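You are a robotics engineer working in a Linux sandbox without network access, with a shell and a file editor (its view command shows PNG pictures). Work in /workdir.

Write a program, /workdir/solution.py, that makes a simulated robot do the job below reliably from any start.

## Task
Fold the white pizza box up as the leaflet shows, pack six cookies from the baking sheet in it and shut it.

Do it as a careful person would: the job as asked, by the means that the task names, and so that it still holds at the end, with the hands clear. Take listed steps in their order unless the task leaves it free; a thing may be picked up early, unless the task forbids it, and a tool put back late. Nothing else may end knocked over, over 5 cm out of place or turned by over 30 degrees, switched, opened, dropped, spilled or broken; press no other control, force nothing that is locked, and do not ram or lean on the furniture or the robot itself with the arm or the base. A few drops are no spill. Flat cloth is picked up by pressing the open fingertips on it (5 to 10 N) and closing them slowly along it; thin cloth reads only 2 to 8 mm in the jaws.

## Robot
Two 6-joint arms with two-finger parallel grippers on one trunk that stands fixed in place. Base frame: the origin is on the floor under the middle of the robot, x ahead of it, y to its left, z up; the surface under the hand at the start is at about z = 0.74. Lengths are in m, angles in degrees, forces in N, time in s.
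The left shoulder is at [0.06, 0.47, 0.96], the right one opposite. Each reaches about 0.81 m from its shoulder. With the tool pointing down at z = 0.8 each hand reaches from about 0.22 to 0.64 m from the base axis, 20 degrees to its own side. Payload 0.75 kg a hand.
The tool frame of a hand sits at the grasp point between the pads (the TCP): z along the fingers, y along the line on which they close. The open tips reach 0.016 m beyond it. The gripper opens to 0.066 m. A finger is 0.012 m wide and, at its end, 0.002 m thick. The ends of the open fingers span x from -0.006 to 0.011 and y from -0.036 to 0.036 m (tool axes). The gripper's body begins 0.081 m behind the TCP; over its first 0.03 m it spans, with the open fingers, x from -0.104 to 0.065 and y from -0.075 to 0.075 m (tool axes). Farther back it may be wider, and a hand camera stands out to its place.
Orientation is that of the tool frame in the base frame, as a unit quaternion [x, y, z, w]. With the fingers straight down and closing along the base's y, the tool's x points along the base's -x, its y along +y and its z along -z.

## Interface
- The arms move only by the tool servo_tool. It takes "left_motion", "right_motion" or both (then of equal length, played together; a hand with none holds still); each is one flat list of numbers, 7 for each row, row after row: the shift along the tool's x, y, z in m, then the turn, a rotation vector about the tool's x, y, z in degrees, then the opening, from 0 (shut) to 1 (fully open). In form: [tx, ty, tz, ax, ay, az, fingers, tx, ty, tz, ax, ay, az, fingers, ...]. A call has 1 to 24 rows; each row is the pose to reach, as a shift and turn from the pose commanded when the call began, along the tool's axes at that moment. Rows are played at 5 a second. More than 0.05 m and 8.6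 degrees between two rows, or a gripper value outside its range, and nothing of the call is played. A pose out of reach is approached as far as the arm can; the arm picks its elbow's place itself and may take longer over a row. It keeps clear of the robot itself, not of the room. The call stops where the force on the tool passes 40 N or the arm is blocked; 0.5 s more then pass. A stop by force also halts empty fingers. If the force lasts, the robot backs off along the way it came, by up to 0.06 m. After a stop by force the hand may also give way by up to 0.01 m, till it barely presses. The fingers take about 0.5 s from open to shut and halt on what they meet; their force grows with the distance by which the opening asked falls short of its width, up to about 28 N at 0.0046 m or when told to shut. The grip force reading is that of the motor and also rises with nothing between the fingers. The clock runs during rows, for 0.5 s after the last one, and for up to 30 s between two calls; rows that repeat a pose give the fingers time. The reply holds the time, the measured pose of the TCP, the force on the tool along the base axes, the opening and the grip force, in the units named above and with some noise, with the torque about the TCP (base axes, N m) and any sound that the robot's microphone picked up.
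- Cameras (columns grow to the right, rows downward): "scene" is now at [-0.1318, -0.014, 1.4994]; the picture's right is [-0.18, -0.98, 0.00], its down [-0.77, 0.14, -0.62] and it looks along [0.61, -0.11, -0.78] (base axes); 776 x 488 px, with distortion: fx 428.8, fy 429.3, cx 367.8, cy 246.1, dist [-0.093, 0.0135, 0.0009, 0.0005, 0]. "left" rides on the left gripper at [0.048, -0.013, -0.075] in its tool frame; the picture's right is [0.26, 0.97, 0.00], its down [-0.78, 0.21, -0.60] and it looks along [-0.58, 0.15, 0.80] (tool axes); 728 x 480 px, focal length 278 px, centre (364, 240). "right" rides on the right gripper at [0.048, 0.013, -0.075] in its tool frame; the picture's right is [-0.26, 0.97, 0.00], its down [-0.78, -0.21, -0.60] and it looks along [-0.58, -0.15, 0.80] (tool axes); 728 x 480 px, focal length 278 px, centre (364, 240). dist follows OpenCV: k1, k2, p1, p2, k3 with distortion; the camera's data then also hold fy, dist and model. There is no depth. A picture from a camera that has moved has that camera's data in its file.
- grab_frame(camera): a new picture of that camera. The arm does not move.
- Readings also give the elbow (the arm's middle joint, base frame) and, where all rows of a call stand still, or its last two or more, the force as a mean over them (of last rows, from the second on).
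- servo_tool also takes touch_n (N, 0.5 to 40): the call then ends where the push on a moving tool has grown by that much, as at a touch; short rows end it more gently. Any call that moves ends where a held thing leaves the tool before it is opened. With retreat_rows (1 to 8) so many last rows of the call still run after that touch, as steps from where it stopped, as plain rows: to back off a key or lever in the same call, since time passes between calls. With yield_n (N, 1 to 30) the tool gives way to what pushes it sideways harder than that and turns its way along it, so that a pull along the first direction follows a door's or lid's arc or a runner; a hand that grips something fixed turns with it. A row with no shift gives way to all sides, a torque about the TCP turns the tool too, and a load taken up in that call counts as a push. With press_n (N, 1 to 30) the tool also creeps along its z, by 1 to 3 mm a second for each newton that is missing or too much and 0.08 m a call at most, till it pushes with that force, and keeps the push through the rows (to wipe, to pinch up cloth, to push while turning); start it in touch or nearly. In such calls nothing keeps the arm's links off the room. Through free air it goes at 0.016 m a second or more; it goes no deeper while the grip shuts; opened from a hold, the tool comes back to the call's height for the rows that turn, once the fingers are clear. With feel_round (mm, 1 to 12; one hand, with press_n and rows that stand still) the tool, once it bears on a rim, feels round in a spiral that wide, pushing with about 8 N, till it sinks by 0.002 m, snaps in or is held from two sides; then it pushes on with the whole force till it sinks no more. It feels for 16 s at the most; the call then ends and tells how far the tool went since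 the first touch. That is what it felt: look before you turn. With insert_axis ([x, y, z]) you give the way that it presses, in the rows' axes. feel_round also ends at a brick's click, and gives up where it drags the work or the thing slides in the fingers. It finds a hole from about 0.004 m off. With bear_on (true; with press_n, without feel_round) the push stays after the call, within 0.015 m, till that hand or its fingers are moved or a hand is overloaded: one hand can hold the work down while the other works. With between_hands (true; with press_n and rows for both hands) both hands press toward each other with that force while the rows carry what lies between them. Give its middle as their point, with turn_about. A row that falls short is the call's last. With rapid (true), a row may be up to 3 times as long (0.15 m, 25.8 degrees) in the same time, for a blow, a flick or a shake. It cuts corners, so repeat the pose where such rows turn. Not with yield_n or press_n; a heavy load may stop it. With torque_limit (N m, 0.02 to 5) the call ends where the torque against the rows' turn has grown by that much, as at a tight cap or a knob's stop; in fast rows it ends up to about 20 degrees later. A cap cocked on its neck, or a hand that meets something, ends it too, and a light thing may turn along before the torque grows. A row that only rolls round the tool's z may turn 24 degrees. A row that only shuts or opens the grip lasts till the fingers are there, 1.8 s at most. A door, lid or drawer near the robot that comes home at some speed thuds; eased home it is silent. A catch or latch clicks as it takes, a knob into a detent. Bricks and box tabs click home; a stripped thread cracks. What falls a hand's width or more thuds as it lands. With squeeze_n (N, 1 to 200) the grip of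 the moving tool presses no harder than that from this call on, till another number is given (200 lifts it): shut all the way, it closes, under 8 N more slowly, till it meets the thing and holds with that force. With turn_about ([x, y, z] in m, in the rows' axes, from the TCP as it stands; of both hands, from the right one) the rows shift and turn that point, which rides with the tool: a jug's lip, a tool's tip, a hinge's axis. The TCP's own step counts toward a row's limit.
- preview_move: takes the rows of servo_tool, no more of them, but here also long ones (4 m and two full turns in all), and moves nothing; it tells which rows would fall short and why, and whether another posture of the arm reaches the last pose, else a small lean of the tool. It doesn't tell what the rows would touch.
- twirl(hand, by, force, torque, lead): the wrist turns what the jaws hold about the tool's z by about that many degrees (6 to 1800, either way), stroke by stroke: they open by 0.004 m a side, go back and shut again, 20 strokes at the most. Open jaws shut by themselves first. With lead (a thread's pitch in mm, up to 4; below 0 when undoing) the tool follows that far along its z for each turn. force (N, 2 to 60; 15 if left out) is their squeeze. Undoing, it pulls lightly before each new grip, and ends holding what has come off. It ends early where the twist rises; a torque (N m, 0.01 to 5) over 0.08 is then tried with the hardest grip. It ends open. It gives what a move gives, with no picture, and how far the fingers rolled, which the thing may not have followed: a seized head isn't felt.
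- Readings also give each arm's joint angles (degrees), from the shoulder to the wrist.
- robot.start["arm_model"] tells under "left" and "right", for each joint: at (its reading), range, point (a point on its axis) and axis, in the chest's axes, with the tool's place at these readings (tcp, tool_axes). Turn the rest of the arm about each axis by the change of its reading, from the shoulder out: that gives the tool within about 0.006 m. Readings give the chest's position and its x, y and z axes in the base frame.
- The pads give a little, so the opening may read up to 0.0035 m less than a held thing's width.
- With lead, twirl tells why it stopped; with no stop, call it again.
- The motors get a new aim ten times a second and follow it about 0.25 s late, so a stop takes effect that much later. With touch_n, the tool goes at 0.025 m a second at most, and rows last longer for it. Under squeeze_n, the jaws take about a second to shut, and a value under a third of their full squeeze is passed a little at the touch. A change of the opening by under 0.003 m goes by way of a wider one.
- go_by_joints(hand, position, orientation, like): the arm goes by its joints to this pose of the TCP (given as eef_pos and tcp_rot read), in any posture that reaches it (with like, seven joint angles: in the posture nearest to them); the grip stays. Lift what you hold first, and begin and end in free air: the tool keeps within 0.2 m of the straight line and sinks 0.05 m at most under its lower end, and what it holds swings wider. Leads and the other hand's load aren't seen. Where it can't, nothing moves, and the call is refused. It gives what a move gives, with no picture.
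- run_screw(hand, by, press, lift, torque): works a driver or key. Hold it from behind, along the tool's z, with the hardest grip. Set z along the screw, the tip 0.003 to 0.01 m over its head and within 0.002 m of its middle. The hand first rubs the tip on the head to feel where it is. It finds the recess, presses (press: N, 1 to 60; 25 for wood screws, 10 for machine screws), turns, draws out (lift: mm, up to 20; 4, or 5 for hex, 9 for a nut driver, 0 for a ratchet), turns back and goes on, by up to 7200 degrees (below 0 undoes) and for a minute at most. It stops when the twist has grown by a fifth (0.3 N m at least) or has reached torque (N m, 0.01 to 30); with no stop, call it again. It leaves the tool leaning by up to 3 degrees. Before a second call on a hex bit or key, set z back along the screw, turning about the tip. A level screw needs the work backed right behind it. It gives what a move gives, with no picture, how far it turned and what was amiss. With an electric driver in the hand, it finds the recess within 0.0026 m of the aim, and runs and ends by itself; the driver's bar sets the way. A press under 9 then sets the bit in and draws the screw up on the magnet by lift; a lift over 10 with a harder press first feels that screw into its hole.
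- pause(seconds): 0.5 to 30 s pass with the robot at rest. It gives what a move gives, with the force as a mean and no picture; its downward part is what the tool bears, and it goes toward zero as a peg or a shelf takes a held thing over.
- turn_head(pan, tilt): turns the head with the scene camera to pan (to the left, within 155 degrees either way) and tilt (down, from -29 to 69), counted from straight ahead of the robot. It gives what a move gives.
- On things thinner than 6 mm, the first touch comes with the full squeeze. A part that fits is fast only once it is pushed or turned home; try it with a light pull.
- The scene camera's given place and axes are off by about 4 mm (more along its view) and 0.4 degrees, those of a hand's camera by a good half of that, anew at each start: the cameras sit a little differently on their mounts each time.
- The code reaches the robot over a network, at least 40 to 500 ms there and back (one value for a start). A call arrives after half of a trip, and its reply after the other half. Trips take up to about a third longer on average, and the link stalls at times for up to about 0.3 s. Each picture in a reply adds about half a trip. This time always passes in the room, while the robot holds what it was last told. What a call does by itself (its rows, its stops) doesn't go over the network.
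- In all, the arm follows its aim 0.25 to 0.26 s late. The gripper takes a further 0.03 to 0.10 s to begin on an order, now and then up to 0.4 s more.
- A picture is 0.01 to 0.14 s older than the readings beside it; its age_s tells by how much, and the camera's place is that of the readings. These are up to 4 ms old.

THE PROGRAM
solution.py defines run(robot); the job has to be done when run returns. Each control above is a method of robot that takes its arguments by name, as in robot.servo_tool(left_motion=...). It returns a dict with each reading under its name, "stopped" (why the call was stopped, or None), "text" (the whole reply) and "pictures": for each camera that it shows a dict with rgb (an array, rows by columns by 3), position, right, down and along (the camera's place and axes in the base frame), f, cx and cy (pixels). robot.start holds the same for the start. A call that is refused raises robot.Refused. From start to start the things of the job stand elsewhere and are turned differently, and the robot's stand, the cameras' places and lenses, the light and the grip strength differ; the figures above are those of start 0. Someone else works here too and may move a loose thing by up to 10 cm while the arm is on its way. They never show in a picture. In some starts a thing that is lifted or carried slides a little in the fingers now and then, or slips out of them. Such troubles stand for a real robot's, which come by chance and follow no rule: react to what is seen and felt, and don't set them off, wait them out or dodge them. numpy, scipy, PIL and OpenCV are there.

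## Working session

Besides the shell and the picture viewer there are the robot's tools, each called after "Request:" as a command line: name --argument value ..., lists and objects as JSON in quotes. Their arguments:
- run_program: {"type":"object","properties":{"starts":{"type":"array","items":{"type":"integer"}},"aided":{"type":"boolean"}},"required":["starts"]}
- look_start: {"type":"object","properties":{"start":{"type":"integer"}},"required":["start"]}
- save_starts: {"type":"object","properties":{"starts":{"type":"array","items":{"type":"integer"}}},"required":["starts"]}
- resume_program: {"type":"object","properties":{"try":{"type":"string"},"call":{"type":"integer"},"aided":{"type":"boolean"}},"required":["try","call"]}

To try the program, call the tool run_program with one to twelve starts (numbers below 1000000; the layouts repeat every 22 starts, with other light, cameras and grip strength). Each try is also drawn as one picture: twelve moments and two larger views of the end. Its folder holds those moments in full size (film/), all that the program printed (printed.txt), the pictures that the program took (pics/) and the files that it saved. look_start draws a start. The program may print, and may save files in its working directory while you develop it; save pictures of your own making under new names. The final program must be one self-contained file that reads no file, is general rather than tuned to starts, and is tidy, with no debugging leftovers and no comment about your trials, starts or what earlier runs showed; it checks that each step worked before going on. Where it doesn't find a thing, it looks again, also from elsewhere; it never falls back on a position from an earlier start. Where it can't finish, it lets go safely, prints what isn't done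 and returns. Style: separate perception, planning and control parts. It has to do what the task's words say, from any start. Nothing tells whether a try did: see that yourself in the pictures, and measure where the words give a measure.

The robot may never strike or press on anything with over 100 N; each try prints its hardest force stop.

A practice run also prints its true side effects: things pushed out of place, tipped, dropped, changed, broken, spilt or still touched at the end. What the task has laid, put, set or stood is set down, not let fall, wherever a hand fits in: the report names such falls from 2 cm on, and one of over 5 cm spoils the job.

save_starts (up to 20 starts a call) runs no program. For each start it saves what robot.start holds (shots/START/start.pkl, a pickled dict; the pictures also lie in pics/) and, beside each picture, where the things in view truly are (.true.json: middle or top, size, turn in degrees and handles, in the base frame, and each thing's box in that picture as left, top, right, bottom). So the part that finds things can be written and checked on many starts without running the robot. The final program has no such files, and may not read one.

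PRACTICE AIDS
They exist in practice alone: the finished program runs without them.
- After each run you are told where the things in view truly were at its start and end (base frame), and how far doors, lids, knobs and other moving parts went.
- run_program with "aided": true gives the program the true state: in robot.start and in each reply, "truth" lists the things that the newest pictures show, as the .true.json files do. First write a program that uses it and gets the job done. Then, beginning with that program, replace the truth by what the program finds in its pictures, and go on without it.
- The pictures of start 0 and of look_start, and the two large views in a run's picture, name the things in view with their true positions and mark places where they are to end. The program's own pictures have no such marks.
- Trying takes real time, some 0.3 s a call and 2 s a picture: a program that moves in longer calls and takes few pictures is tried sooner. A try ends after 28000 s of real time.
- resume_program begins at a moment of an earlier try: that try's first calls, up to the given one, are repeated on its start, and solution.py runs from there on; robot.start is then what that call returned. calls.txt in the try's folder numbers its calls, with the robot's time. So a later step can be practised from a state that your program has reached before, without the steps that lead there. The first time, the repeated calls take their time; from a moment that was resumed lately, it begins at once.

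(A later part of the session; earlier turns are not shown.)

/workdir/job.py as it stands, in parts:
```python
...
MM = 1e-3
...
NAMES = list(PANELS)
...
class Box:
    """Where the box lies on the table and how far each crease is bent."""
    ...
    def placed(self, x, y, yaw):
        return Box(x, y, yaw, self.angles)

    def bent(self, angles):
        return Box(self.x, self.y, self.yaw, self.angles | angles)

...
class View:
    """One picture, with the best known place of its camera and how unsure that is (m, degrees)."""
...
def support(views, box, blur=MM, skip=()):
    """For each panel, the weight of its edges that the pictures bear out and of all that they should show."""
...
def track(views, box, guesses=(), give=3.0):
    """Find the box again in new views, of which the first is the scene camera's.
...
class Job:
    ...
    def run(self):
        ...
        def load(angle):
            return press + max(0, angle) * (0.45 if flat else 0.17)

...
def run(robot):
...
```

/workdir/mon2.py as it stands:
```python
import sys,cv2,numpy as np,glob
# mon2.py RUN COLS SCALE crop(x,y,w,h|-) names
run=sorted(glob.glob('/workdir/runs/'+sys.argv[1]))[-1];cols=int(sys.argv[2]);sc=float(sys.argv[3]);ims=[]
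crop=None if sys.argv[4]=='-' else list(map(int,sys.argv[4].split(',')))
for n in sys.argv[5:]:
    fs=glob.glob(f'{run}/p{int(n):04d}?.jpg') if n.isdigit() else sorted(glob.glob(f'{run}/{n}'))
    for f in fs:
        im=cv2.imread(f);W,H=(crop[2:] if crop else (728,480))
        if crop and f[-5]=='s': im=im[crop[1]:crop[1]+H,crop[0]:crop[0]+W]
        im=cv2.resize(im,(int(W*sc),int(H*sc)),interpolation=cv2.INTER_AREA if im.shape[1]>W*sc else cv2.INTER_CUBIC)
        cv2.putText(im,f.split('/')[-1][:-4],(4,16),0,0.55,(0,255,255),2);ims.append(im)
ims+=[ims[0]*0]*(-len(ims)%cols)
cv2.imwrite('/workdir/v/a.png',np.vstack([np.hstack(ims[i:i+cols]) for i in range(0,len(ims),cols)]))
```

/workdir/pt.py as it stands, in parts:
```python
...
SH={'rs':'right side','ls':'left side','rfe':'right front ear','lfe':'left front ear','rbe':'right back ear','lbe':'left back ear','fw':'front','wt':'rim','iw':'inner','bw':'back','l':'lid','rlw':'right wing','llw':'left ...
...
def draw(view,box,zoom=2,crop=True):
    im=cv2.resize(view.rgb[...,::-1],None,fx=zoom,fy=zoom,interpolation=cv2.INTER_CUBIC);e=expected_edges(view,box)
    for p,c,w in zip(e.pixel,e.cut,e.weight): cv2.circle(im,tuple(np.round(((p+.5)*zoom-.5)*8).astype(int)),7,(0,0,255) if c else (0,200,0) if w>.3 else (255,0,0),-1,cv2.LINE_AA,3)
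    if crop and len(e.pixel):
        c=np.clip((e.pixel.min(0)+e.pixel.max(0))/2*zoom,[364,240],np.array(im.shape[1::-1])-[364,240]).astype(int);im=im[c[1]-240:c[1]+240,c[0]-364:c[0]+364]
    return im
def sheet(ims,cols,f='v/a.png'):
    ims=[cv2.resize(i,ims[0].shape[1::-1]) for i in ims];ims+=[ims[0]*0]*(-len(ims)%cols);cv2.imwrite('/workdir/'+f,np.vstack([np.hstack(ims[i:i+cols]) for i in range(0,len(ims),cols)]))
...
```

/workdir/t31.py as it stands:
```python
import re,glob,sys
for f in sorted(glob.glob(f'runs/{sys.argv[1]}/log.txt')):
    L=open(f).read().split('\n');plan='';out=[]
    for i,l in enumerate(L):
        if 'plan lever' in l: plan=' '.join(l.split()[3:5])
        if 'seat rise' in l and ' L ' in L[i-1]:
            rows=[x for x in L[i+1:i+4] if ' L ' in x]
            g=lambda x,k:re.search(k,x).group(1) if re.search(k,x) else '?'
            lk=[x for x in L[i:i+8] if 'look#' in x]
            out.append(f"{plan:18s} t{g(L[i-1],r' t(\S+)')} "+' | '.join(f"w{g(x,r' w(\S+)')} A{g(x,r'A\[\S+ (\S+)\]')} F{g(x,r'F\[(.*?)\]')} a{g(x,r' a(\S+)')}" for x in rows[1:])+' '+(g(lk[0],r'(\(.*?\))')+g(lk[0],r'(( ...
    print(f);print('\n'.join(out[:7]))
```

```bash
cd /workdir && for s in 10 21 0 9; do echo "=== $s"; awk '/> roll_front/{f=1} /## folding the left wing/{f=0} f' runs/059_start$s/log.txt | sed -E 's/stopped in //; s/\(the readings.*//; s/; the commanded.*//; s/ +/ /g' | cut -c1-130 | head -31; done
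```

```text
=== 10
 548 > roll_front
 548 plan wall r (ls,0.055,1,-3,25) c2
 556 look#294r m0.79 (349,-187,179)[2 11 -0] BAD | [0 1 0][-0.1 -0.1 0.1]
 560 shut r 2.0
 562 #298 r [-99 42 22] e [-2 -2 1] F [-2 -3 13] w2 (348,-199,179) fw=32 ls=92 rs=80
 562 look#300 m0.77 (351,-188,179)[3 11 0] BAD | 
 562 plan roll l (8,0.05,1,0) c8
 567 #302 l [48 -218 43] e [-0 -1 -4] F [-1 1 2] w12 (348,-199,179) fw=32 wt=1 iw=1 ls=92
 567 look#305l m0.74 (351,-188,179)[3 11 0] BAD | [-2 0 0][0.1 -0.1 -0.2]
 572 #307 l [44 -131 84] e [-3 -4 2] F [3 -6 1] w30 (347,-199,179) fw=84 wt=5 iw=4 ls=92 rs=80
 574 #310 l [44 -105 72] e [-3 7 9] F [3 -5 5] w60 (347,-199,179) fw=91 wt=27 iw=14 ls=92 rs=80
 576 #313 l [46 -102 40] e [-1 -1 1] F [2 -5 5] w60 (347,-199,179) fw=88 wt=64 iw=25 ls=92 rs=84
 578 #316 l [46 -102 29] e [-1 -1 2] F [2 -7 10] w47 (347,-199,179) fw=83 wt=86 iw=29 ls=92 rs=90
 580 STOP row 5 (left hand): the held thing left the tool
 580 #319 l [47 -102 21] e [-0 1 -1] F [-4 10 2] w31 (347,-198,179) fw=87 wt=80 iw=64 ls=92 rs=89
 581 #322 l [49 -102 26] e [0 -0 4] F [3 -5 -3] w28 (347,-198,178) fw=87 wt=79 iw=60 ls=92 rs=89
 582 #325 l [47 -108 29] e [-0 3 7] F [-6 12 -5] w14 (348,-201,179) fw=89 wt=85 iw=79 ls=92 rs=89
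 584 #328 l [48 -108 25] e [-1 1 6] F [5 -7 4] w14 (349,-200,179) fw=89 wt=84 iw=80 ls=92 rs=89
 586 #331 l [49 -101 26] e [-0 2 2] F [-4 10 -1] w36 (348,-200,178) fw=86 wt=71 iw=58 ls=92 rs=87
 587 #334 l [48 -103 18] e [-1 -0 1] F [2 -5 4] w36 (348,-200,178) fw=87 wt=71 iw=70 ls=92 rs=88
 589 #337 l [48 -102 16] e [-1 -0 -0] F [4 -6 4] w36 (348,-199,178) fw=87 wt=72 iw=70 ls=92 rs=88
 590 #340 l [49 -107 20] e [-0 -0 2] F [3 -4 -3] w14 (348,-198,178) fw=89 wt=76 iw=93 ls=92 rs=88
 592 #343 l [49 -107 20] e [-0 -0 0] F [3 -4 -2] w14 (348,-198,178) fw=89 wt=75 iw=95 ls=92 rs=88
 593 shut l 13.9
 595 #347 l [51 -100 20] e [0 1 -4] F [-6 11 -2] w36 (349,-198,178) fw=86 wt=67 iw=70 ls=92 rs=88
 596 #350 l [51 -102 16] e [0 -1 -1] F [3 -6 4] w36 (349,-198,178) fw=87 wt=67 iw=77 ls=92 rs=88
 597 #353 l [50 -101 17] e [1 -1 0] F [2 -7 2] w36 (348,-197,178) fw=86 wt=67 iw=74 ls=92 rs=88
 599 #356 l [52 -108 17] e [1 -1 -0] F [3 -5 -4] w12 (349,-199,178) fw=89 wt=72 iw=102 ls=92 rs=88
 601 #359 l [52 -108 18] e [-0 0 0] F [-1 1 -4] w12 (349,-199,178) fw=89 wt=71 iw=103 ls=92 rs=88
 602 shut l 11.6
 602 !! folding the front wall and locking it: the inner wall did not roll in
=== 21
 522 > roll_front
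 522 plan wall r (ls,0.055,1,-3,25) c2
 530 look#287r m0.74 (327,-170,181)[-1 1 1] | [0 0 1][-0.1 -0.1 0.2]
 534 shut r 2.1
 535 #292 r [-96 52 22] e [0 -2 1] F [4 1 17] w2 (327,-172,181) fw=42 ls=92 rs=79
 535 look#294 m0.71 (327,-171,181)[-0 1 -0] | 
 535 plan roll l (0,0.05,1,0) c1
 540 #296 l [56 -194 58] e [4 3 -3] F [1 -1 1] w12 (328,-172,181) fw=42 wt=1 iw=1 ls=92
 540 look#299l m0.71 (327,-171,181)[-1 1 -0] | [0 2 -1][0.2 -0.2 0.1]
 545 #301 l [50 -123 84] e [-1 -6 2] F [2 -6 2] w30 (328,-172,181) fw=84 wt=4 iw=3 ls=92 rs=79
 547 #304 l [48 -100 67] e [-3 3 4] F [3 -6 5] w60 (328,-172,181) fw=91 wt=29 iw=14 ls=92 rs=79
 549 #307 l [49 -89 41] e [-2 3 2] F [1 -3 6] w61 (328,-172,181) fw=89 wt=40 iw=52 ls=92 rs=81
 550 #310 l [49 -91 29] e [-2 1 2] F [0 -3 5] w48 (328,-172,181) fw=88 wt=33 iw=87 ls=92 rs=83
 552 #313 l [57 -90 26] e [6 4 3] F [1 -2 7] w28 (328,-171,181) fw=89 wt=33 iw=107 ls=92 rs=84
 554 #316 l [56 -95 22] e [5 2 -0] F [0 -0 7] w19 (328,-170,181) fw=90 wt=44 iw=117 ls=92 rs=86
 556 #319 l [58 -99 18] e [5 -3 -2] F [3 -4 8] w9 (328,-170,180) fw=91 wt=57 iw=122 ls=92 rs=88
 558 #322 r [-96 51 22] e [0 -3 -0] F [1 -2 0] w2 (328,-170,180) fw=91 wt=58 iw=121 ls=92 rs=88
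 560 #325 r [-96 72 57] e [-2 4 -1] F [-5 -2 -4] w55 (328,-170,180) fw=91 wt=59 iw=120 ls=92 rs=88
 560 look#328r m0.76 (325,-169,181)[-3 1 1] wt=90/59 iw=88/120 BAD | [-0 0 0][-0.1 -0.1 0.2]
 560 plan lock r (-0.08,20,25,1) c1
 567 #331 r [-75 -98 72] e [1 -0 1] F [0 -0 2] w0 (328,-170,180) fw=90 wt=60 iw=120 ls=92 rs=88
 567 look#334r m0.68 (326,-169,181)[-2 1 1] wt=91/60 iw=89/120 rfe=95/90 BAD | [-2 1 0][0.0 -0.1 0.0]
 570 #336 r [-76 -99 56] e [1 -1 0] F [5 4 1] w0 (328,-170,180) fw=90 wt=60 iw=120 ls=92 rs=88
 571 #339 r [-77 -99 56] e [-0 -1 0] F [2 1 1] w0 (328,-170,180) fw=90 wt=60 iw=120 ls=92 rs=88
 572 #342 r [-77 -99 54] e [-0 -1 3] F [-3 -3 15] w0 (328,-170,180) fw=90 wt=60 iw=120 ls=92 rs=88
 574 #345 r [-77 -99 54] e [-0 -1 3] F [1 1 21] w0 (328,-170,180) fw=90 wt=60 iw=119 ls=92 rs=88
 575 #348 r [-77 -99 54] e [-1 -1 3] F [-1 -2 29] w0 (328,-170,180) fw=90 wt=61 iw=118 ls=92 rs=88
 577 #351 l [58 -99 18] e [-0 0 -0] F [0 1 -0] w20 (328,-170,180) fw=90 wt=74 iw=95 ls=88 rs=88
 579 #354 l [58 -98 18] e [-0 0 0] F [-1 6 0] w35 (328,-170,180) fw=90 wt=74 iw=95 ls=89 rs=89
 581 #357 r [-81 -33 80] e [-2 3 -1] F [-7 -4 -3] w0 (327,-168,180) fw=88 wt=63 iw=91 ls=88 rs=88
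 584 #360 l [54 -94 67] e [-7 -10 -11] F [0 1 -3] w46 (330,-158,179) fw=52 wt=40 iw=70 ls=80 rs=80
=== 0
 509 > roll_front
 509 plan wall r (ls,0.055,1,-3,25) c2
 517 look#267r m0.78 (343,-173,180)[-1 -3 0] | [-1 0 0][-0.1 0.0 0.0]
 522 shut r 1.9
 523 #272 r [-95 58 22] e [-1 -0 1] F [-3 -2 13] w2 (346,-170,180) fw=43 ls=92 rs=80
 523 look#274 m0.74 (345,-173,180)[-1 -3 0] | 
 523 plan roll l (0,0.05,1,0) c1
 528 #276 l [52 -191 62] e [1 -1 -2] F [-0 0 2] w12 (346,-170,180) fw=43 wt=1 iw=1 ls=92
 528 look#279l m0.75 (345,-173,180)[-1 -3 0] | [-3 -1 0][-0.0 0.2 -0.5]
 533 #281 l [49 -115 81] e [-2 -2 -1] F [2 -6 2] w30 (346,-170,180) fw=87 wt=4 iw=3 ls=92 rs=80
 535 #284 l [48 -97 68] e [-3 1 6] F [3 -6 5] w60 (346,-170,180) fw=91 wt=27 iw=14 ls=92 rs=80
 537 #287 l [49 -84 42] e [-2 3 3] F [1 -3 6] w61 (346,-170,180) fw=90 wt=62 iw=22 ls=92 rs=84
 539 #290 l [50 -87 31] e [-1 1 4] F [1 -3 10] w48 (346,-170,180) fw=82 wt=87 iw=26 ls=92 rs=90
 541 STOP row 5 (left hand): the held thing left the tool
 541 #293 l [49 -89 21] e [-1 1 -1] F [-3 5 4] w26 (345,-170,180) fw=87 wt=80 iw=62 ls=92 rs=89
 542 STOP row 2 (left hand): the held thing left the tool
 542 #296 l [50 -89 25] e [-1 1 2] F [-2 5 3] w27 (346,-170,180) fw=87 wt=79 iw=63 ls=92 rs=89
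 544 #299 l [50 -89 27] e [-1 0 5] F [3 -7 0] w28 (346,-169,180) fw=87 wt=78 iw=61 ls=92 rs=89
 546 #302 l [51 -94 28] e [-1 2 5] F [4 -11 -0] w14 (347,-172,180) fw=89 wt=83 iw=83 ls=92 rs=89
 548 #305 l [50 -94 27] e [-2 2 7] F [4 -10 5] w14 (347,-172,180) fw=89 wt=82 iw=83 ls=92 rs=89
 550 #308 l [55 -85 23] e [2 2 -1] F [-4 10 -2] w36 (347,-169,179) fw=86 wt=70 iw=64 ls=92 rs=88
 552 #311 l [55 -86 18] e [1 1 1] F [-1 2 4] w36 (347,-169,179) fw=87 wt=70 iw=71 ls=92 rs=88
 553 #314 l [55 -88 16] e [1 -1 -1] F [3 -5 4] w36 (347,-169,179) fw=87 wt=71 iw=73 ls=92 rs=88
 556 #317 l [55 -96 14] e [0 -3 -4] F [3 -5 3] w9 (348,-170,179) fw=90 wt=70 iw=110 ls=92 rs=88
 562 #320 l [55 -96 14] e [-0 0 -0] F [-0 3 4] w9 (348,-170,179) fw=90 wt=70 iw=110 ls=92 rs=88
 564 shut l 8.6
 565 #324 r [-95 57 24] e [-2 1 2] F [0 1 -6] w2 (348,-170,179) fw=90 wt=70 iw=110 ls=92 rs=88
 567 #327 r [-100 69 72] e [-6 -5 12] F [-5 -1 -3] w55 (348,-170,179) fw=90 wt=70 iw=110 ls=92 rs=88
 567 look#330r m0.79 (349,-173,179)[1 -3 0] wt=90/70 iw=88/110 rfe=94/90 | [-0 0 -0][-0.1 -0.1 0.2]
 567 plan lock r (-0.08,20,25,1) c1
 575 #333 r [-80 -90 72] e [0 2 1] F [1 0 2] w0 (348,-170,179) fw=90 wt=70 iw=110 ls=92 rs=88
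=== 9
 615 > roll_front
 615 plan wall r (ls,0.055,1,-3,25) c2
 624 look#289r m0.71 (358,-190,181)[2 -1 0] | [-0 0 -0][-0.1 -0.1 0.3]
 630 shut r 1.7
 632 #294 r [-96 56 21] e [-2 -0 0] F [-4 -0 13] w2 (360,-190,182) ls=92 rs=80
 632 look#296 m0.68 (363,-190,182)[3 -0 -0] | 
 632 plan roll l (8,0.05,1,0) c8
 638 #298 l [49 -211 40] e [2 -2 -2] F [0 -0 1] w12 (360,-190,182) fw=30 wt=1 iw=1 ls=92
 638 look#301l m0.68 (362,-191,182)[2 -1 -0] | [-1 -1 1][-0.0 0.1 -0.2]
 644 #303 l [41 -121 80] e [-5 -5 -2] F [3 -6 0] w30 (359,-191,182) fw=85 wt=5 iw=4 ls=92 rs=80
 647 #306 l [42 -100 70] e [-4 2 7] F [3 -7 5] w60 (359,-191,182) fw=91 wt=27 iw=14 ls=92 rs=80
 650 #309 l [45 -88 42] e [-2 3 3] F [2 -4 4] w60 (359,-191,182) fw=90 wt=64 iw=22 ls=92 rs=84
 653 #312 l [45 -91 32] e [-2 1 5] F [0 -5 9] w48 (359,-191,182) fw=83 wt=88 iw=26 ls=92 rs=90
 656 STOP row 5 (left hand): the held thing left the tool
 656 #315 l [47 -91 20] e [1 2 -2] F [-4 11 1] w30 (358,-190,182) fw=87 wt=80 iw=66 ls=92 rs=89
 658 #318 l [46 -92 33] e [-0 2 11] F [5 -11 -1] w28 (358,-190,182) fw=87 wt=79 iw=63 ls=92 rs=89
 660 #321 l [47 -97 25] e [-1 3 4] F [-4 13 -4] w15 (360,-192,182) fw=89 wt=83 iw=83 ls=92 rs=89
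 663 #324 l [47 -97 25] e [-0 2 5] F [1 -2 2] w15 (360,-192,182) fw=89 wt=82 iw=84 ls=92 rs=89
 666 #327 l [49 -90 25] e [-0 1 1] F [-4 11 -1] w36 (360,-190,181) fw=86 wt=70 iw=64 ls=92 rs=88
 668 #330 l [49 -93 14] e [-1 -2 -3] F [3 -5 3] w36 (360,-190,181) fw=87 wt=75 iw=74 ls=92 rs=88
 670 #333 l [48 -89 17] e [-1 0 -0] F [-3 7 -1] w36 (359,-188,181) fw=87 wt=72 iw=68 ls=92 rs=88
 672 #336 l [49 -97 19] e [-1 -0 2] F [-5 12 -2] w14 (360,-190,181) fw=89 wt=74 iw=97 ls=92 rs=88
 675 #339 l [49 -97 19] e [0 -0 0] F [-4 11 -3] w13 (360,-190,181) fw=89 wt=74 iw=98 ls=92 rs=88
 677 shut l 12.9
 679 #343 l [51 -88 24] e [1 2 0] F [-3 8 -1] w36 (360,-189,181) fw=85 wt=63 iw=71 ls=92 rs=88
 681 #346 l [49 -88 19] e [-1 2 2] F [-2 3 1] w36 (360,-189,181) fw=86 wt=63 iw=76 ls=92 rs=88
 683 #349 l [49 -93 14] e [-0 -3 -3] F [0 1 4] w36 (360,-189,181) fw=87 wt=65 iw=83 ls=92 rs=88
 686 #352 l [48 -98 15] e [-0 -3 -3] F [-4 11 -3] w12 (359,-188,181) fw=89 wt=70 iw=104 ls=92 rs=88
 688 #355 l [49 -99 15] e [1 -1 0] F [1 -2 -3] w11 (359,-188,181) fw=90 wt=70 iw=109 ls=92 rs=88
 692 shut l 9.8
 693 #360 r [-98 54 26] e [-2 -2 4] F [-2 -2 -5] w2 (360,-188,181) fw=90 wt=70 iw=110 ls=92 rs=88
```

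```bash
cd /workdir && python3 t31.py '059*' | cut -c1-150; grep -m12 " L " runs/059_start14/log.txt
```

```text
runs/059_start0/log.txt
r (rs,0,1)         t-2.2 w59.6 A-0.7 F7 3 22 a0.5 | w53.5 A16.8 F1 1 22 a4.8 (436,-228,200)rs=4/4
r (ls,0,-1)        t-2.5 w60.7 A-0.3 F9 5 18 a1.4 | w59.2 A18.8 F9 4 23 a24.7 (400,-238,179)ls=6/6
r (llw,0.052,-1)   t-2.3 w59.5 A0.0 F8 2 19 a1.5 | w38.7 A10.3 F-1 0 27 a0.5 (341,-113,180)llw=2/0
r (llw,0.052,-1)   t-2.2 w60.5 A0.2 F9 2 17 a2.5 | w58.5 A16.7 F10 3 19 a26.6 (345,-115,181)llw=8/7
r (lf,0,-1)        t-2.8 w62.5 A-2.5 F4 -4 28 a0.6 | w60.5 A15.0 F4 -3 23 a26.5 (362,-126,181)lf=8/7
r (rlw,0,1)        t-2.5 w59.3 A-1.1 F8 3 25 a1.0 | w57.5 A14.5 F8 4 29 a24.1 (433,-117,179)rlw=8/8
runs/059_start10/log.txt
r (ls,0,-1)        t-2.4 w62.8 A-0.4 F9 5 18 a1.0 | w41.3 A12.8 F0 1 23 a4.7 (423,-240,148)?
r (rs,0,1)         t-2.6 w56.9 A0.2 F6 5 17 a0.5 | w55.5 A19.1 F5 5 24 a23.4 (419,-240,148)?
runs/059_start12/log.txt
r (rs,0,1)         t-2.6 w60.0 A-0.8 F6 7 25 a0.1 | w38.5 A12.8 F-3 -1 21 a0.1 (421,-82,182)rs=0/0
r (rs,0,1)         t-2.4 w59.0 A-0.2 F7 8 23 a0.2 | w38.0 A13.1 F-3 -3 20 a0.1 (423,-80,182)rs=0/0
r (rs,0,1)         t-1.7 w61.0 A0.1 F4 4 19 a0.5 | w38.9 A13.2 F-1 -1 20 a0.8 (423,-79,182)rs=1/1
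r (rs,0,1)         t-2.7 w57.0 A-0.7 F7 7 24 a0.8 | w55.8 A19.0 F10 9 27 a24.4 (433,-77,181)rs=6/6
r (ls,0,-1)        t-2.5 w60.4 A-0.9 F6 3 21 a0.9 | w38.6 A12.0 F-3 -2 34 a0.1 (355,-113,180)ls=0/0
r (ls,0,-1)        t-2.5 w59.8 A0.2 F10 7 18 a1.8 | w38.3 A12.2 F-2 -3 30 a0.1 (359,-110,180)ls=0/0
r (ls,0,-1)        t-1.9 w62.4 A-0.2 F7 4 20 a1.1 | w38.3 A11.9 F-3 -1 30 a0.1 (365,-107,180)ls=-0/0
runs/059_start14/log.txt
r (ls,0,-1)        t-2.6 w61.8 A-1.2 F4 3 21 a0.2 | w37.9 A11.7 F-1 1 27 a0.1 (372,-184,148)ls=-0/0
r (ls,0,-1)        t-2.4 w61.3 A-0.8 F6 6 18 a0.5 | w37.6 A12.1 F-2 0 28 a0.1 (377,-185,148)ls=0/0
r (ls,0,-1)        t-2.3 w63.7 A-0.9 F3 2 24 a0.6 | w38.2 A11.6 F-4 -2 31 a0.1 (385,-185,147)ls=0/0
r (ls,0,-1)        t-3.0 w57.8 A-1.4 F5 3 20 a0.2 | w37.7 A11.6 F1 2 26 a0.1 (387,-186,147)ls=-0/0
r (ls,0,-1)        t-2.6 w62.1 A-1.5 F0 -1 25 a0.1 | w38.7 A11.7 F-5 -2 31 a0.1 (393,-187,147)ls=0/0
r (ls,0,-1)        t-2.3 w63.8 A-0.0 F6 5 17 a1.4 | w37.7 A12.0 F0 1 23 a0.1 (399,-189,147)ls=-0/0
r (ls,0,-1)        t-1.5 w63.0 A0.4 F5 3 21 a0.9 | w39.3 A12.0 F-3 -2 31 a0.8 (403,-188,147)ls=1/1
runs/059_start21/log.txt
r (ls,0,-1)        t-2.6 w61.7 A-1.4 F4 4 19 a0.2 | w59.9 A18.2 F4 5 23 a23.8 (389,-202,147)ls=5/5
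r (rs,0,1)         t-2.5 w58.2 A-0.9 F4 6 20 a0.7 | w56.9 A18.1 F4 3 20 a23.6 (388,-206,146)rs=6/6
runs/059_start4/log.txt
r (ls,0,-1)        t-2.6 w61.5 A-1.2 F8 6 18 a0.9 | w59.8 A18.2 F8 5 25 a24.3 (377,-118,177)ls=5/6
r (rs,0,1)         t-2.3 w60.0 A-0.6 F5 7 23 a0.5 | w58.1 A18.5 F6 7 27 a24.3 (435,-122,179)ls=85/80
r (llw,0.052,-1)   t-2.7 w61.6 A-1.7 F10 3 15 a0.7 | w39.1 A8.9 F-2 -2 28 a0.4 (407,-88,180)llw=1/0
r (llw,0.052,-1)   t-3.3 w57.3 A-1.5 F9 2 16 a1.1 | w38.1 A8.7 F-1 0 28 a0.4 (411,-86,180)llw=1/0
r (llw,0.052,-1)   t-2.4 w63.9 A-0.6 F9 2 18 a2.6 | w39.9 A9.1 F-5 -1 33 a3.5 (421,-85,180)llw=4/3
r (lf,0,-1)        t-2.2 w62.6 A-2.4 F4 -8 25 a0.6 | w60.4 A15.5 F3 -6 26 a27.1 (432,-82,178)?
r (rlw,0,1)        t-2.2 w57.1 A-1.2 F6 2 23 a0.9 | w39.2 A10.3 F-1 -0 15 a0.2 (435,-71,179)rlw=1/0
runs/059_start9/log.txt
r (ls,0.04,-1)     t-2.5 w59.6 A-0.1 F8 3 20 a1.1 | w58.2 A18.4 F8 3 25 a23.7 (383,-254,189)ls=5/5
r (rs,0,1)         t-2.4 w60.7 A-0.9 F6 4 23 a0.7 | w38.5 A13.7 F-3 -2 15 a3.9 (429,-259,171)rs=3/3
r (llw,0.052,-1)   t-2.3 w58.7 A0.3 F8 4 16 a1.5 | w56.6 A16.1 F8 3 18 a24.3 (391,-178,162)llw=8/6
r (lf,0,-1)        t-2.2 w62.5 A-1.3 F6 -6 24 a0.3 | w56.5 A15.9 F7 -2 15 a24.5 (404,-169,162)lf=6/6
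r (rlw,0,1)        t-2.2 w58.8 A-0.9 F8 1 24 a1.8 | w38.7 A9.9 F-2 -1 13 a0.6 (457,-193,170)rlw=1/1
r (rlw,0,1)        t-2.0 w57.3 A-1.3 F8 1 25 a1.3 | w55.9 A15.0 F10 1 28 a24.9 (459,-192,171)rlw=7/6
  96     L w65.4 t-2.5 B[-15.0 6.1] A[52.3 3.1] F[-2 -5 2] g0 
  97     L w65.4 t-2.6 B[-14.7 6.2] A[52.6 3.2] F[-3 -5 1] g0 
  98     L w64.8 t-2.7 B[-15.2 1.8] A[51.5 -1.4] F[-5 -9 19] g0 
  99     L w64.8 t-2.6 B[-15.0 1.7] A[51.7 -1.4] F[-7 -8 23] g0 
 100     L w62.0 t-2.6 B[-12.6 1.5] A[51.4 -1.4] F[2 1 23] g7 #58 a0.0 d4
 102     L w61.8 t-2.4 B[-12.6 1.5] A[51.1 -1.2] F[4 3 21] g12 #60 a0.2 d4
 107     L w37.9 t15.0 B[-10.9 1.4] A[27.6 11.7] F[-1 1 27] g0 #62 a0.1 d4
 109     L w66.0 t0.3 B[-14.3 3.6] A[53.7 3.9] F[-2 -4 1] g0 
 113     L w66.0 t-3.0 B[-17.4 5.5] A[50.5 1.9] F[-2 -5 2] g0 
 114     L w66.0 t-2.7 B[-14.1 6.3] A[53.8 3.1] F[-2 -5 2] g0 
 115     L w65.9 t-2.4 B[-13.8 1.5] A[54.0 -1.4] F[-0 -2 20] g0 
 116     L w65.9 t-2.4 B[-13.8 1.5] A[54.1 -1.4] F[-0 1 22] g0 
```

```bash
cd /workdir && grep -n "ERR\|##\|!!" runs/059_start9/log.txt | tail -22 | cut -c1-170; cat pt.py
```

```text
328:1378  look#722 m0.49 (385,-218,180)[4 -2 -0] ERR the box does not look as expected | 
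329:1378 !! packing six cookies: the box does not look as expected
330:1378  look#723 m0.49 (385,-218,180)[4 -2 -0] ERR the box does not look as expected | 
332:1389  look#728 m0.49 (385,-218,180)[4 -2 -0] ERR the box does not look as expected | 
333:1389 !! packing six cookies: the box does not look as expected
334:1389  look#729 m0.49 (385,-218,180)[4 -2 -0] ERR the box does not look as expected | 
336:1400  look#734 m0.49 (385,-218,180)[4 -2 -0] ERR the box does not look as expected | 
337:1400 !! packing six cookies: the box does not look as expected
338:1400  look#735 m0.49 (385,-218,180)[4 -2 -0] ERR the box does not look as expected | 
340:1413  look#740 m0.49 (385,-218,180)[4 -2 -0] lf=84/80 ERR the box does not look as expected | 
341:1413 !! packing six cookies: the box does not look as expected
342:1413  look#741 m0.47 (385,-218,180)[4 -2 -0] ERR the box does not look as expected | 
344:1424  look#746 m0.49 (385,-218,180)[4 -2 -0] ERR the box does not look as expected | 
345:1424 !! packing six cookies: the box does not look as expected
346:1424  look#747 m0.47 (385,-218,180)[4 -2 -0] ERR the box does not look as expected | 
348:1437  look#752 m0.49 (385,-218,180)[4 -2 -0] ERR the box does not look as expected | 
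349:1437 !! packing six cookies: the box does not look as expected
350:1437  look#753 m0.47 (385,-218,180)[4 -2 -0] lf=84/80 ERR the box does not look as expected | 
352:1449  look#758 m0.49 (385,-218,180)[4 -2 -0] ERR the box does not look as expected | 
353:1449 !! packing six cookies: the box does not look as expected
354:1449  look#759 m0.47 (385,-218,180)[4 -2 -0] ERR the box does not look as expected | 
356:1456 !! Not done: packing six cookies.
import sys,json,pickle,glob,time,re;sys.path.insert(0,'/workdir')
from job import *
np.set_printoptions(precision=2,suppress=True,linewidth=200)
SH={'rs':'right side','ls':'left side','rfe':'right front ear','lfe':'left front ear','rbe':'right back ear','lbe':'left back ear','fw':'front','wt':'rim','iw':'inner','bw':'back','l':'lid','rlw':'right wing','llw':'left wing','lf':'flap'}
def loadpic(f):
    c=json.load(open(f+'.json'));c['rgb']=cv2.imread(f+'.png')[...,::-1].copy();return c
def nominal(c): return np.array(c['position'],float),Rotation.from_matrix(np.array([c['right'],c['down'],c['along']]).T).as_matrix()
def draw(view,box,zoom=2,crop=True):
    im=cv2.resize(view.rgb[...,::-1],None,fx=zoom,fy=zoom,interpolation=cv2.INTER_CUBIC);e=expected_edges(view,box)
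    for p,c,w in zip(e.pixel,e.cut,e.weight): cv2.circle(im,tuple(np.round(((p+.5)*zoom-.5)*8).astype(int)),7,(0,0,255) if c else (0,200,0) if w>.3 else (255,0,0),-1,cv2.LINE_AA,3)
    if crop and len(e.pixel):
        c=np.clip((e.pixel.min(0)+e.pixel.max(0))/2*zoom,[364,240],np.array(im.shape[1::-1])-[364,240]).astype(int);im=im[c[1]-240:c[1]+240,c[0]-364:c[0]+364]
    return im
def sheet(ims,cols,f='v/a.png'):
    ims=[cv2.resize(i,ims[0].shape[1::-1]) for i in ims];ims+=[ims[0]*0]*(-len(ims)%cols);cv2.imwrite('/workdir/'+f,np.vstack([np.hstack(ims[i:i+cols]) for i in range(0,len(ims),cols)]))
def replay(run):
    """yield (name, pic, truth Box, set of fresh angles, camera pose)"""
    import lib,vis
    d=lib.Link.__new__(lib.Link);d.r={};d.seen={};d.now={};X={}
    for l in open(f'/workdir/runs/{run}/log.txt'):
        if l.startswith('calib'):
            w=l.split()
            if w[1] in('left','right'): h=w[1]
            if '[' in l: X[h]=np.array(l[l.index('[')+1:l.index(']')].split(),float)
    n=int(run.split('start')[1]);st=pickle.load(open(f'/workdir/shots/{n}/start.pkl','rb'));b=None
    for f in sorted(glob.glob(f'/workdir/runs/{run}/p[0-9]*.json')):
        f=f[:-5];c=json.load(open(f+'.json'));d.note(c['r'])
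        if 'b' not in d.seen: continue
        b=lib.Box(d) if b is None else b.sync();pose=nominal(c);h={'r':'right','l':'left'}.get(f[-1])
        if h:
            a=lib.Arm.__new__(lib.Arm);a.d=d;a.h=h;a.K=lib.Kin(st,h)
            class C: p,R=pose
            pose=a.cam(a.read(),C,X[h])
        yield f,Box(b.o[0],b.o[1],lib.rv(b.B)[2],{SH[k]:v for k,v in b.ang.items()}),[k for k in d.now if k in SH],pose
```

```bash
cd /workdir && cat > t32.py <<'E'
from pt import *
def rec(run,n):
    k=pickle.load(open(f'runs/{run}/k{n:04d}.pkl','rb'));st=int(run.split('start')[1])%22
    s=pickle.load(open(f'shots/{st}/start.pkl','rb'));views=[]
    fs=[f'runs/{run}/p{n-len(k["poses"])+1:04d}s.jpg']+(glob.glob(f'runs/{run}/p{n:04d}[lr].jpg') if len(k['poses'])>1 else [])
    for f,p in zip(fs,k['poses']):
        c=dict(s['pictures'][{'s':'scene','l':'left','r':'right'}[f[-5]]]);c['rgb']=cv2.imread(f)[...,::-1].copy();views.append(View(c,*p))
    return k,views
def tbox(k):
    t=k['truth'];b=Box(*k['box']).bent({SH[n]:v['now'] for n,v in t.items() if n in SH and 'now' in v})
    return b.placed(*t['b']['centre'][:2],t['b']['yaw']%360) if 'b' in t else b
if __name__=='__main__':
    ims=[]
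    for a in sys.argv[2:]:
        k,v=rec(sys.argv[1],int(a));s=track(v,Box(*k['box']),k['guesses'],k['give']);f,sh=support(s.views,s.box,1.5*MM)
        print(a,round(s.match,2),' '.join(f'{n}:{x:.0f}/{y:.0f}' for n,x,y in zip(NAMES,f,sh)))
        ims+=[draw(x,s.box,3 if i==0 else 1) for i,x in enumerate(s.views)]
    sheet(ims,2 if len(ims)>1 else 1)
E
python3 t32.py 059_start9 722; grep -n "look#" runs/059_start9/log.txt | sed -n '40,62p' | cut -c1-110
```

```text
722 0.5 bottom:5/16 front:1/7 rim:2/6 inner:1/2 back:9/10 lid:7/11 flap:20/28 right side:25/55 right front ear:2/20 right back ear:7/16 right wing:21/48 left side:24/28 left front ear:6/17 left back ear:8/17 left wing:20/27
113: 534  look#251r m0.75 (405,-279,174)[2 -0 0] | [-0 -0 1][0.0 0.0 -0.0]
115: 545  look#258r m0.74 (410,-281,180)[3 -0 -0] | [0 0 0][0.0 0.1 -0.1]
118: 548  look#261r m0.74 (410,-281,180)[3 -0 -0] ls=84/80 | [-0 1 0][-0.1 0.0 -0.1]
120: 573  look#274l m0.73 (413,-281,180)[2 0 0] fw=31/30 | [-2 -2 -2][-0.1 0.2 -0.1]
122: 603  look#278r m0.71 (413,-281,180)[2 0 0] | [-1 1 -0][-0.1 0.0 -0.1]
124: 615  look#285r m0.70 (358,-189,181)[2 -0 0] | [-1 1 -0][-0.1 0.0 -0.1]
127: 624  look#289r m0.71 (358,-190,181)[2 -1 0] | [-0 0 -0][-0.1 -0.1 0.3]
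130: 632  look#296 m0.68 (363,-190,182)[3 -0 -0] | 
133: 638  look#301l m0.68 (362,-191,182)[2 -1 -0] | [-1 -1 1][-0.0 0.1 -0.2]
157: 696  look#366r m0.56 (370,-200,183)[9 -11 1]t6 wt=90/73 iw=88/108 rs=93/88 lbe=91/85 BAD | 
160: 706  look#372r m0.50 (373,-204,183)[11 -14 1]t6 wt=90/73 iw=88/107 bw=2/-3 rs=93/88 lfe=99/90 lbe=94/85 B
170: 731  look#401l m0.62 (365,-188,181)[4 1 -0] fw=92/90 wt=85/72 iw=85/107 lfe=97/90 lbe=92/85 | 
173: 760  look#405r m0.70 (364,-190,181)[3 -1 -0] wt=86/72 iw=85/107 ls=96/91 lfe=97/90 | [2 -0 -1][-0.0 0.0 -
175: 770  look#412r m0.59 (388,-171,160)[5 -1 -0]t1 fw=92/52 wt=88/46 iw=88/65 rfe=96/89 rbe=82/86 ls=93/80 lf
177: 775  look#415r m0.64 (388,-171,160)[5 -1 -0]t1 rbe=82/86 ls=86/80 | [-0 -1 0][-0.5 0.1 -0.0]
187: 794  look#429r m0.65 (391,-178,162)[3 -1 -0] llw=8/6 | [-1 -1 0][-0.1 -0.1 0.2]
189: 812  look#439r m0.66 (389,-178,161)[3 -1 0] ls=84/80 llw=23/26 | [-0 -2 1][-0.1 -0.1 0.3]
191: 829  look#449r m0.65 (399,-180,161)[3 -0 -0] llw=60/61 | [-0 -1 1][-0.2 -0.1 0.3]
193: 835  look#452r m0.66 (399,-180,161)[3 -0 0] | [1 0 1][-0.3 -0.1 0.2]
195: 863  look#461r m0.65 (393,-183,162)[3 -1 0] llw=80/79 | [-0 1 0][-0.1 -0.1 0.0]
197: 869  look#464r m0.65 (394,-183,162)[4 -1 0] ls=84/80 | [0 -0 -1][0.1 -0.1 -0.3]
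198: 884  look#471r m0.64 (396,-183,162)[4 -1 -1] ls=85/80 llw=97/96 | [-0 0 0][0.1 -0.0 -0.2]
201: 888  look#474r m0.60 (396,-183,162)[4 -1 -1] | [1 0 -1][0.1 -0.1 -0.2]
```

View /workdir/v/a.png

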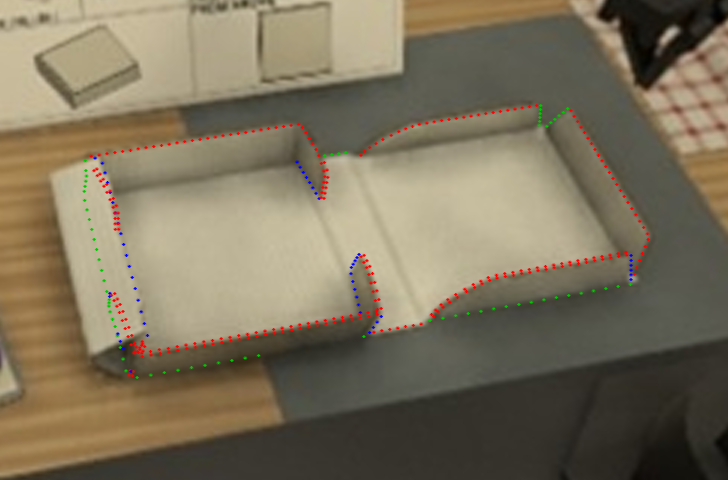

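```bash
cd /workdir && sed -n '155,171p' runs/059_start9/log.txt | sed -E 's/ +/ /g' | cut -c1-140; awk '/> roll_front/{f=1} /## folding the left wing/{f=0} f' runs/059_start0/log.txt | sed -n '32,44p' | sed -E 's/ +/ /g' | cut -c1-140; python3 mon2.py 059_start4 3 0.6 - 319 322 325 328 331 359; grep -h "heard" runs/05[4-9]_start*/log.txt | sed -E 's/^ *[0-9]+ //' | sort | uniq -c
```

```text
 693 #360 r [-98 54 26] e [-2 -2 4] F [-2 -2 -5] w2 (360,-188,181) fw=90 wt=70 iw=110 ls=92 rs=88
 696 #363 r [-101 72 72] e [-7 1 10] F [-5 -1 -3] w55 (361,-189,182) fw=90 wt=72 iw=108 ls=92 rs=88
 696 look#366r m0.56 (370,-200,183)[9 -11 1]t6 wt=90/73 iw=88/108 rs=93/88 lbe=91/85 BAD | 
 696 plan lock r (-0.07,20,15,1) c1
 706 #369 r [-76 -88 71] e [1 -2 0] F [1 0 2] w0 (362,-190,182) fw=90 wt=73 iw=107 ls=91 rs=88
 706 look#372r m0.50 (373,-204,183)[11 -14 1]t6 wt=90/73 iw=88/107 bw=2/-3 rs=93/88 lfe=99/90 lbe=94/85 BAD | 
 710 #374 r [-82 -81 56] e [-3 1 -0] F [-0 0 3] w0 (362,-190,182) fw=90 wt=73 iw=107 ls=91 rs=88
 712 #377 r [-79 -81 54] e [0 1 -2] F [-6 -4 -2] w0 (362,-190,182) fw=90 wt=73 iw=107 ls=91 rs=88
 715 #380 r [-74 -77 43] e [5 5 -8] F [-1 -0 2] w0 (363,-190,182) fw=90 wt=73 iw=107 ls=91 rs=88
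 717 #383 r [-71 -74 32] e [9 8 -19] F [0 -0 2] w0 (362,-190,182) fw=90 wt=73 iw=107 ls=91 rs=88
 720 #386 r [-67 -73 26] e [12 11 -25] F [-1 -0 4] w0 (361,-191,181) fw=90 wt=72 iw=108 ls=91 rs=88
 722 #389 l [49 -97 20] e [-2 2 6] F [-3 8 -1] w20 (361,-189,181) fw=90 wt=72 iw=107 ls=91 rs=88
 725 #392 l [49 -97 21] e [1 1 0] F [-2 5 -0] w35 (361,-189,181) fw=90 wt=72 iw=107 ls=91 rs=88
 728 #395 r [-81 -22 82] e [0 0 1] F [-5 -4 -2] w0 (361,-189,181) fw=90 wt=72 iw=107 ls=91 rs=88
 731 #398 l [50 -107 72] e [0 -1 -7] F [-3 9 -2] w48 (361,-189,181) fw=90 wt=72 iw=107 ls=91 rs=88
 731 look#401l m0.62 (365,-188,181)[4 1 -0] fw=92/90 wt=85/72 iw=85/107 lfe=97/90 lbe=92/85 | 
 731 ## folding the left wing up
 575 look#336r m0.72 (349,-173,179)[1 -3 0] wt=90/70 iw=88/110 rfe=94/90 | 
 577 #338 r [-82 -92 56] e [-2 1 -0] F [7 5 1] w0 (348,-170,179) fw=90 wt=70 iw=110 ls=92 rs=88
 578 #341 r [-79 -92 54] e [0 1 -2] F [-6 -5 -1] w0 (349,-170,179) fw=90 wt=70 iw=110 ls=92 rs=88
 580 #344 r [-79 -93 52] e [0 -0 1] F [2 4 14] w0 (349,-170,179) fw=90 wt=71 iw=109 ls=92 rs=88
 582 #347 r [-79 -93 52] e [0 -0 1] F [-2 0 20] w0 (349,-170,179) fw=90 wt=72 iw=108 ls=92 rs=88
 583 SOUND heard: click, click
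 583 #350 r [-79 -92 51] e [0 0 0] F [4 5 26] w0 (349,-170,179) fw=90 wt=80 iw=100 ls=92 rs=89
 585 #353 l [55 -96 13] e [-1 -1 -1] F [4 -7 1] w20 (349,-170,179) fw=90 wt=90 iw=89 ls=92 rs=89
 587 #356 l [55 -96 13] e [0 0 0] F [1 1 0] w35 (349,-170,179) fw=90 wt=91 iw=88 ls=92 rs=89
 589 #359 r [-80 -34 83] e [-1 -2 2] F [-7 -5 -1] w0 (349,-170,179) fw=89 wt=91 iw=88 ls=92 rs=89
 591 #362 l [55 -95 74] e [-0 0 1] F [-0 0 -3] w47 (349,-170,179) fw=89 wt=91 iw=88 ls=92 rs=89
 591 look#365l m0.65 (349,-173,179)[0 -3 0] fw=88/89 wt=90/91 iw=89/88 rfe=94/90 | 
      4 SOUND ['heard: click, click']
      3 SOUND heard: click, click
```

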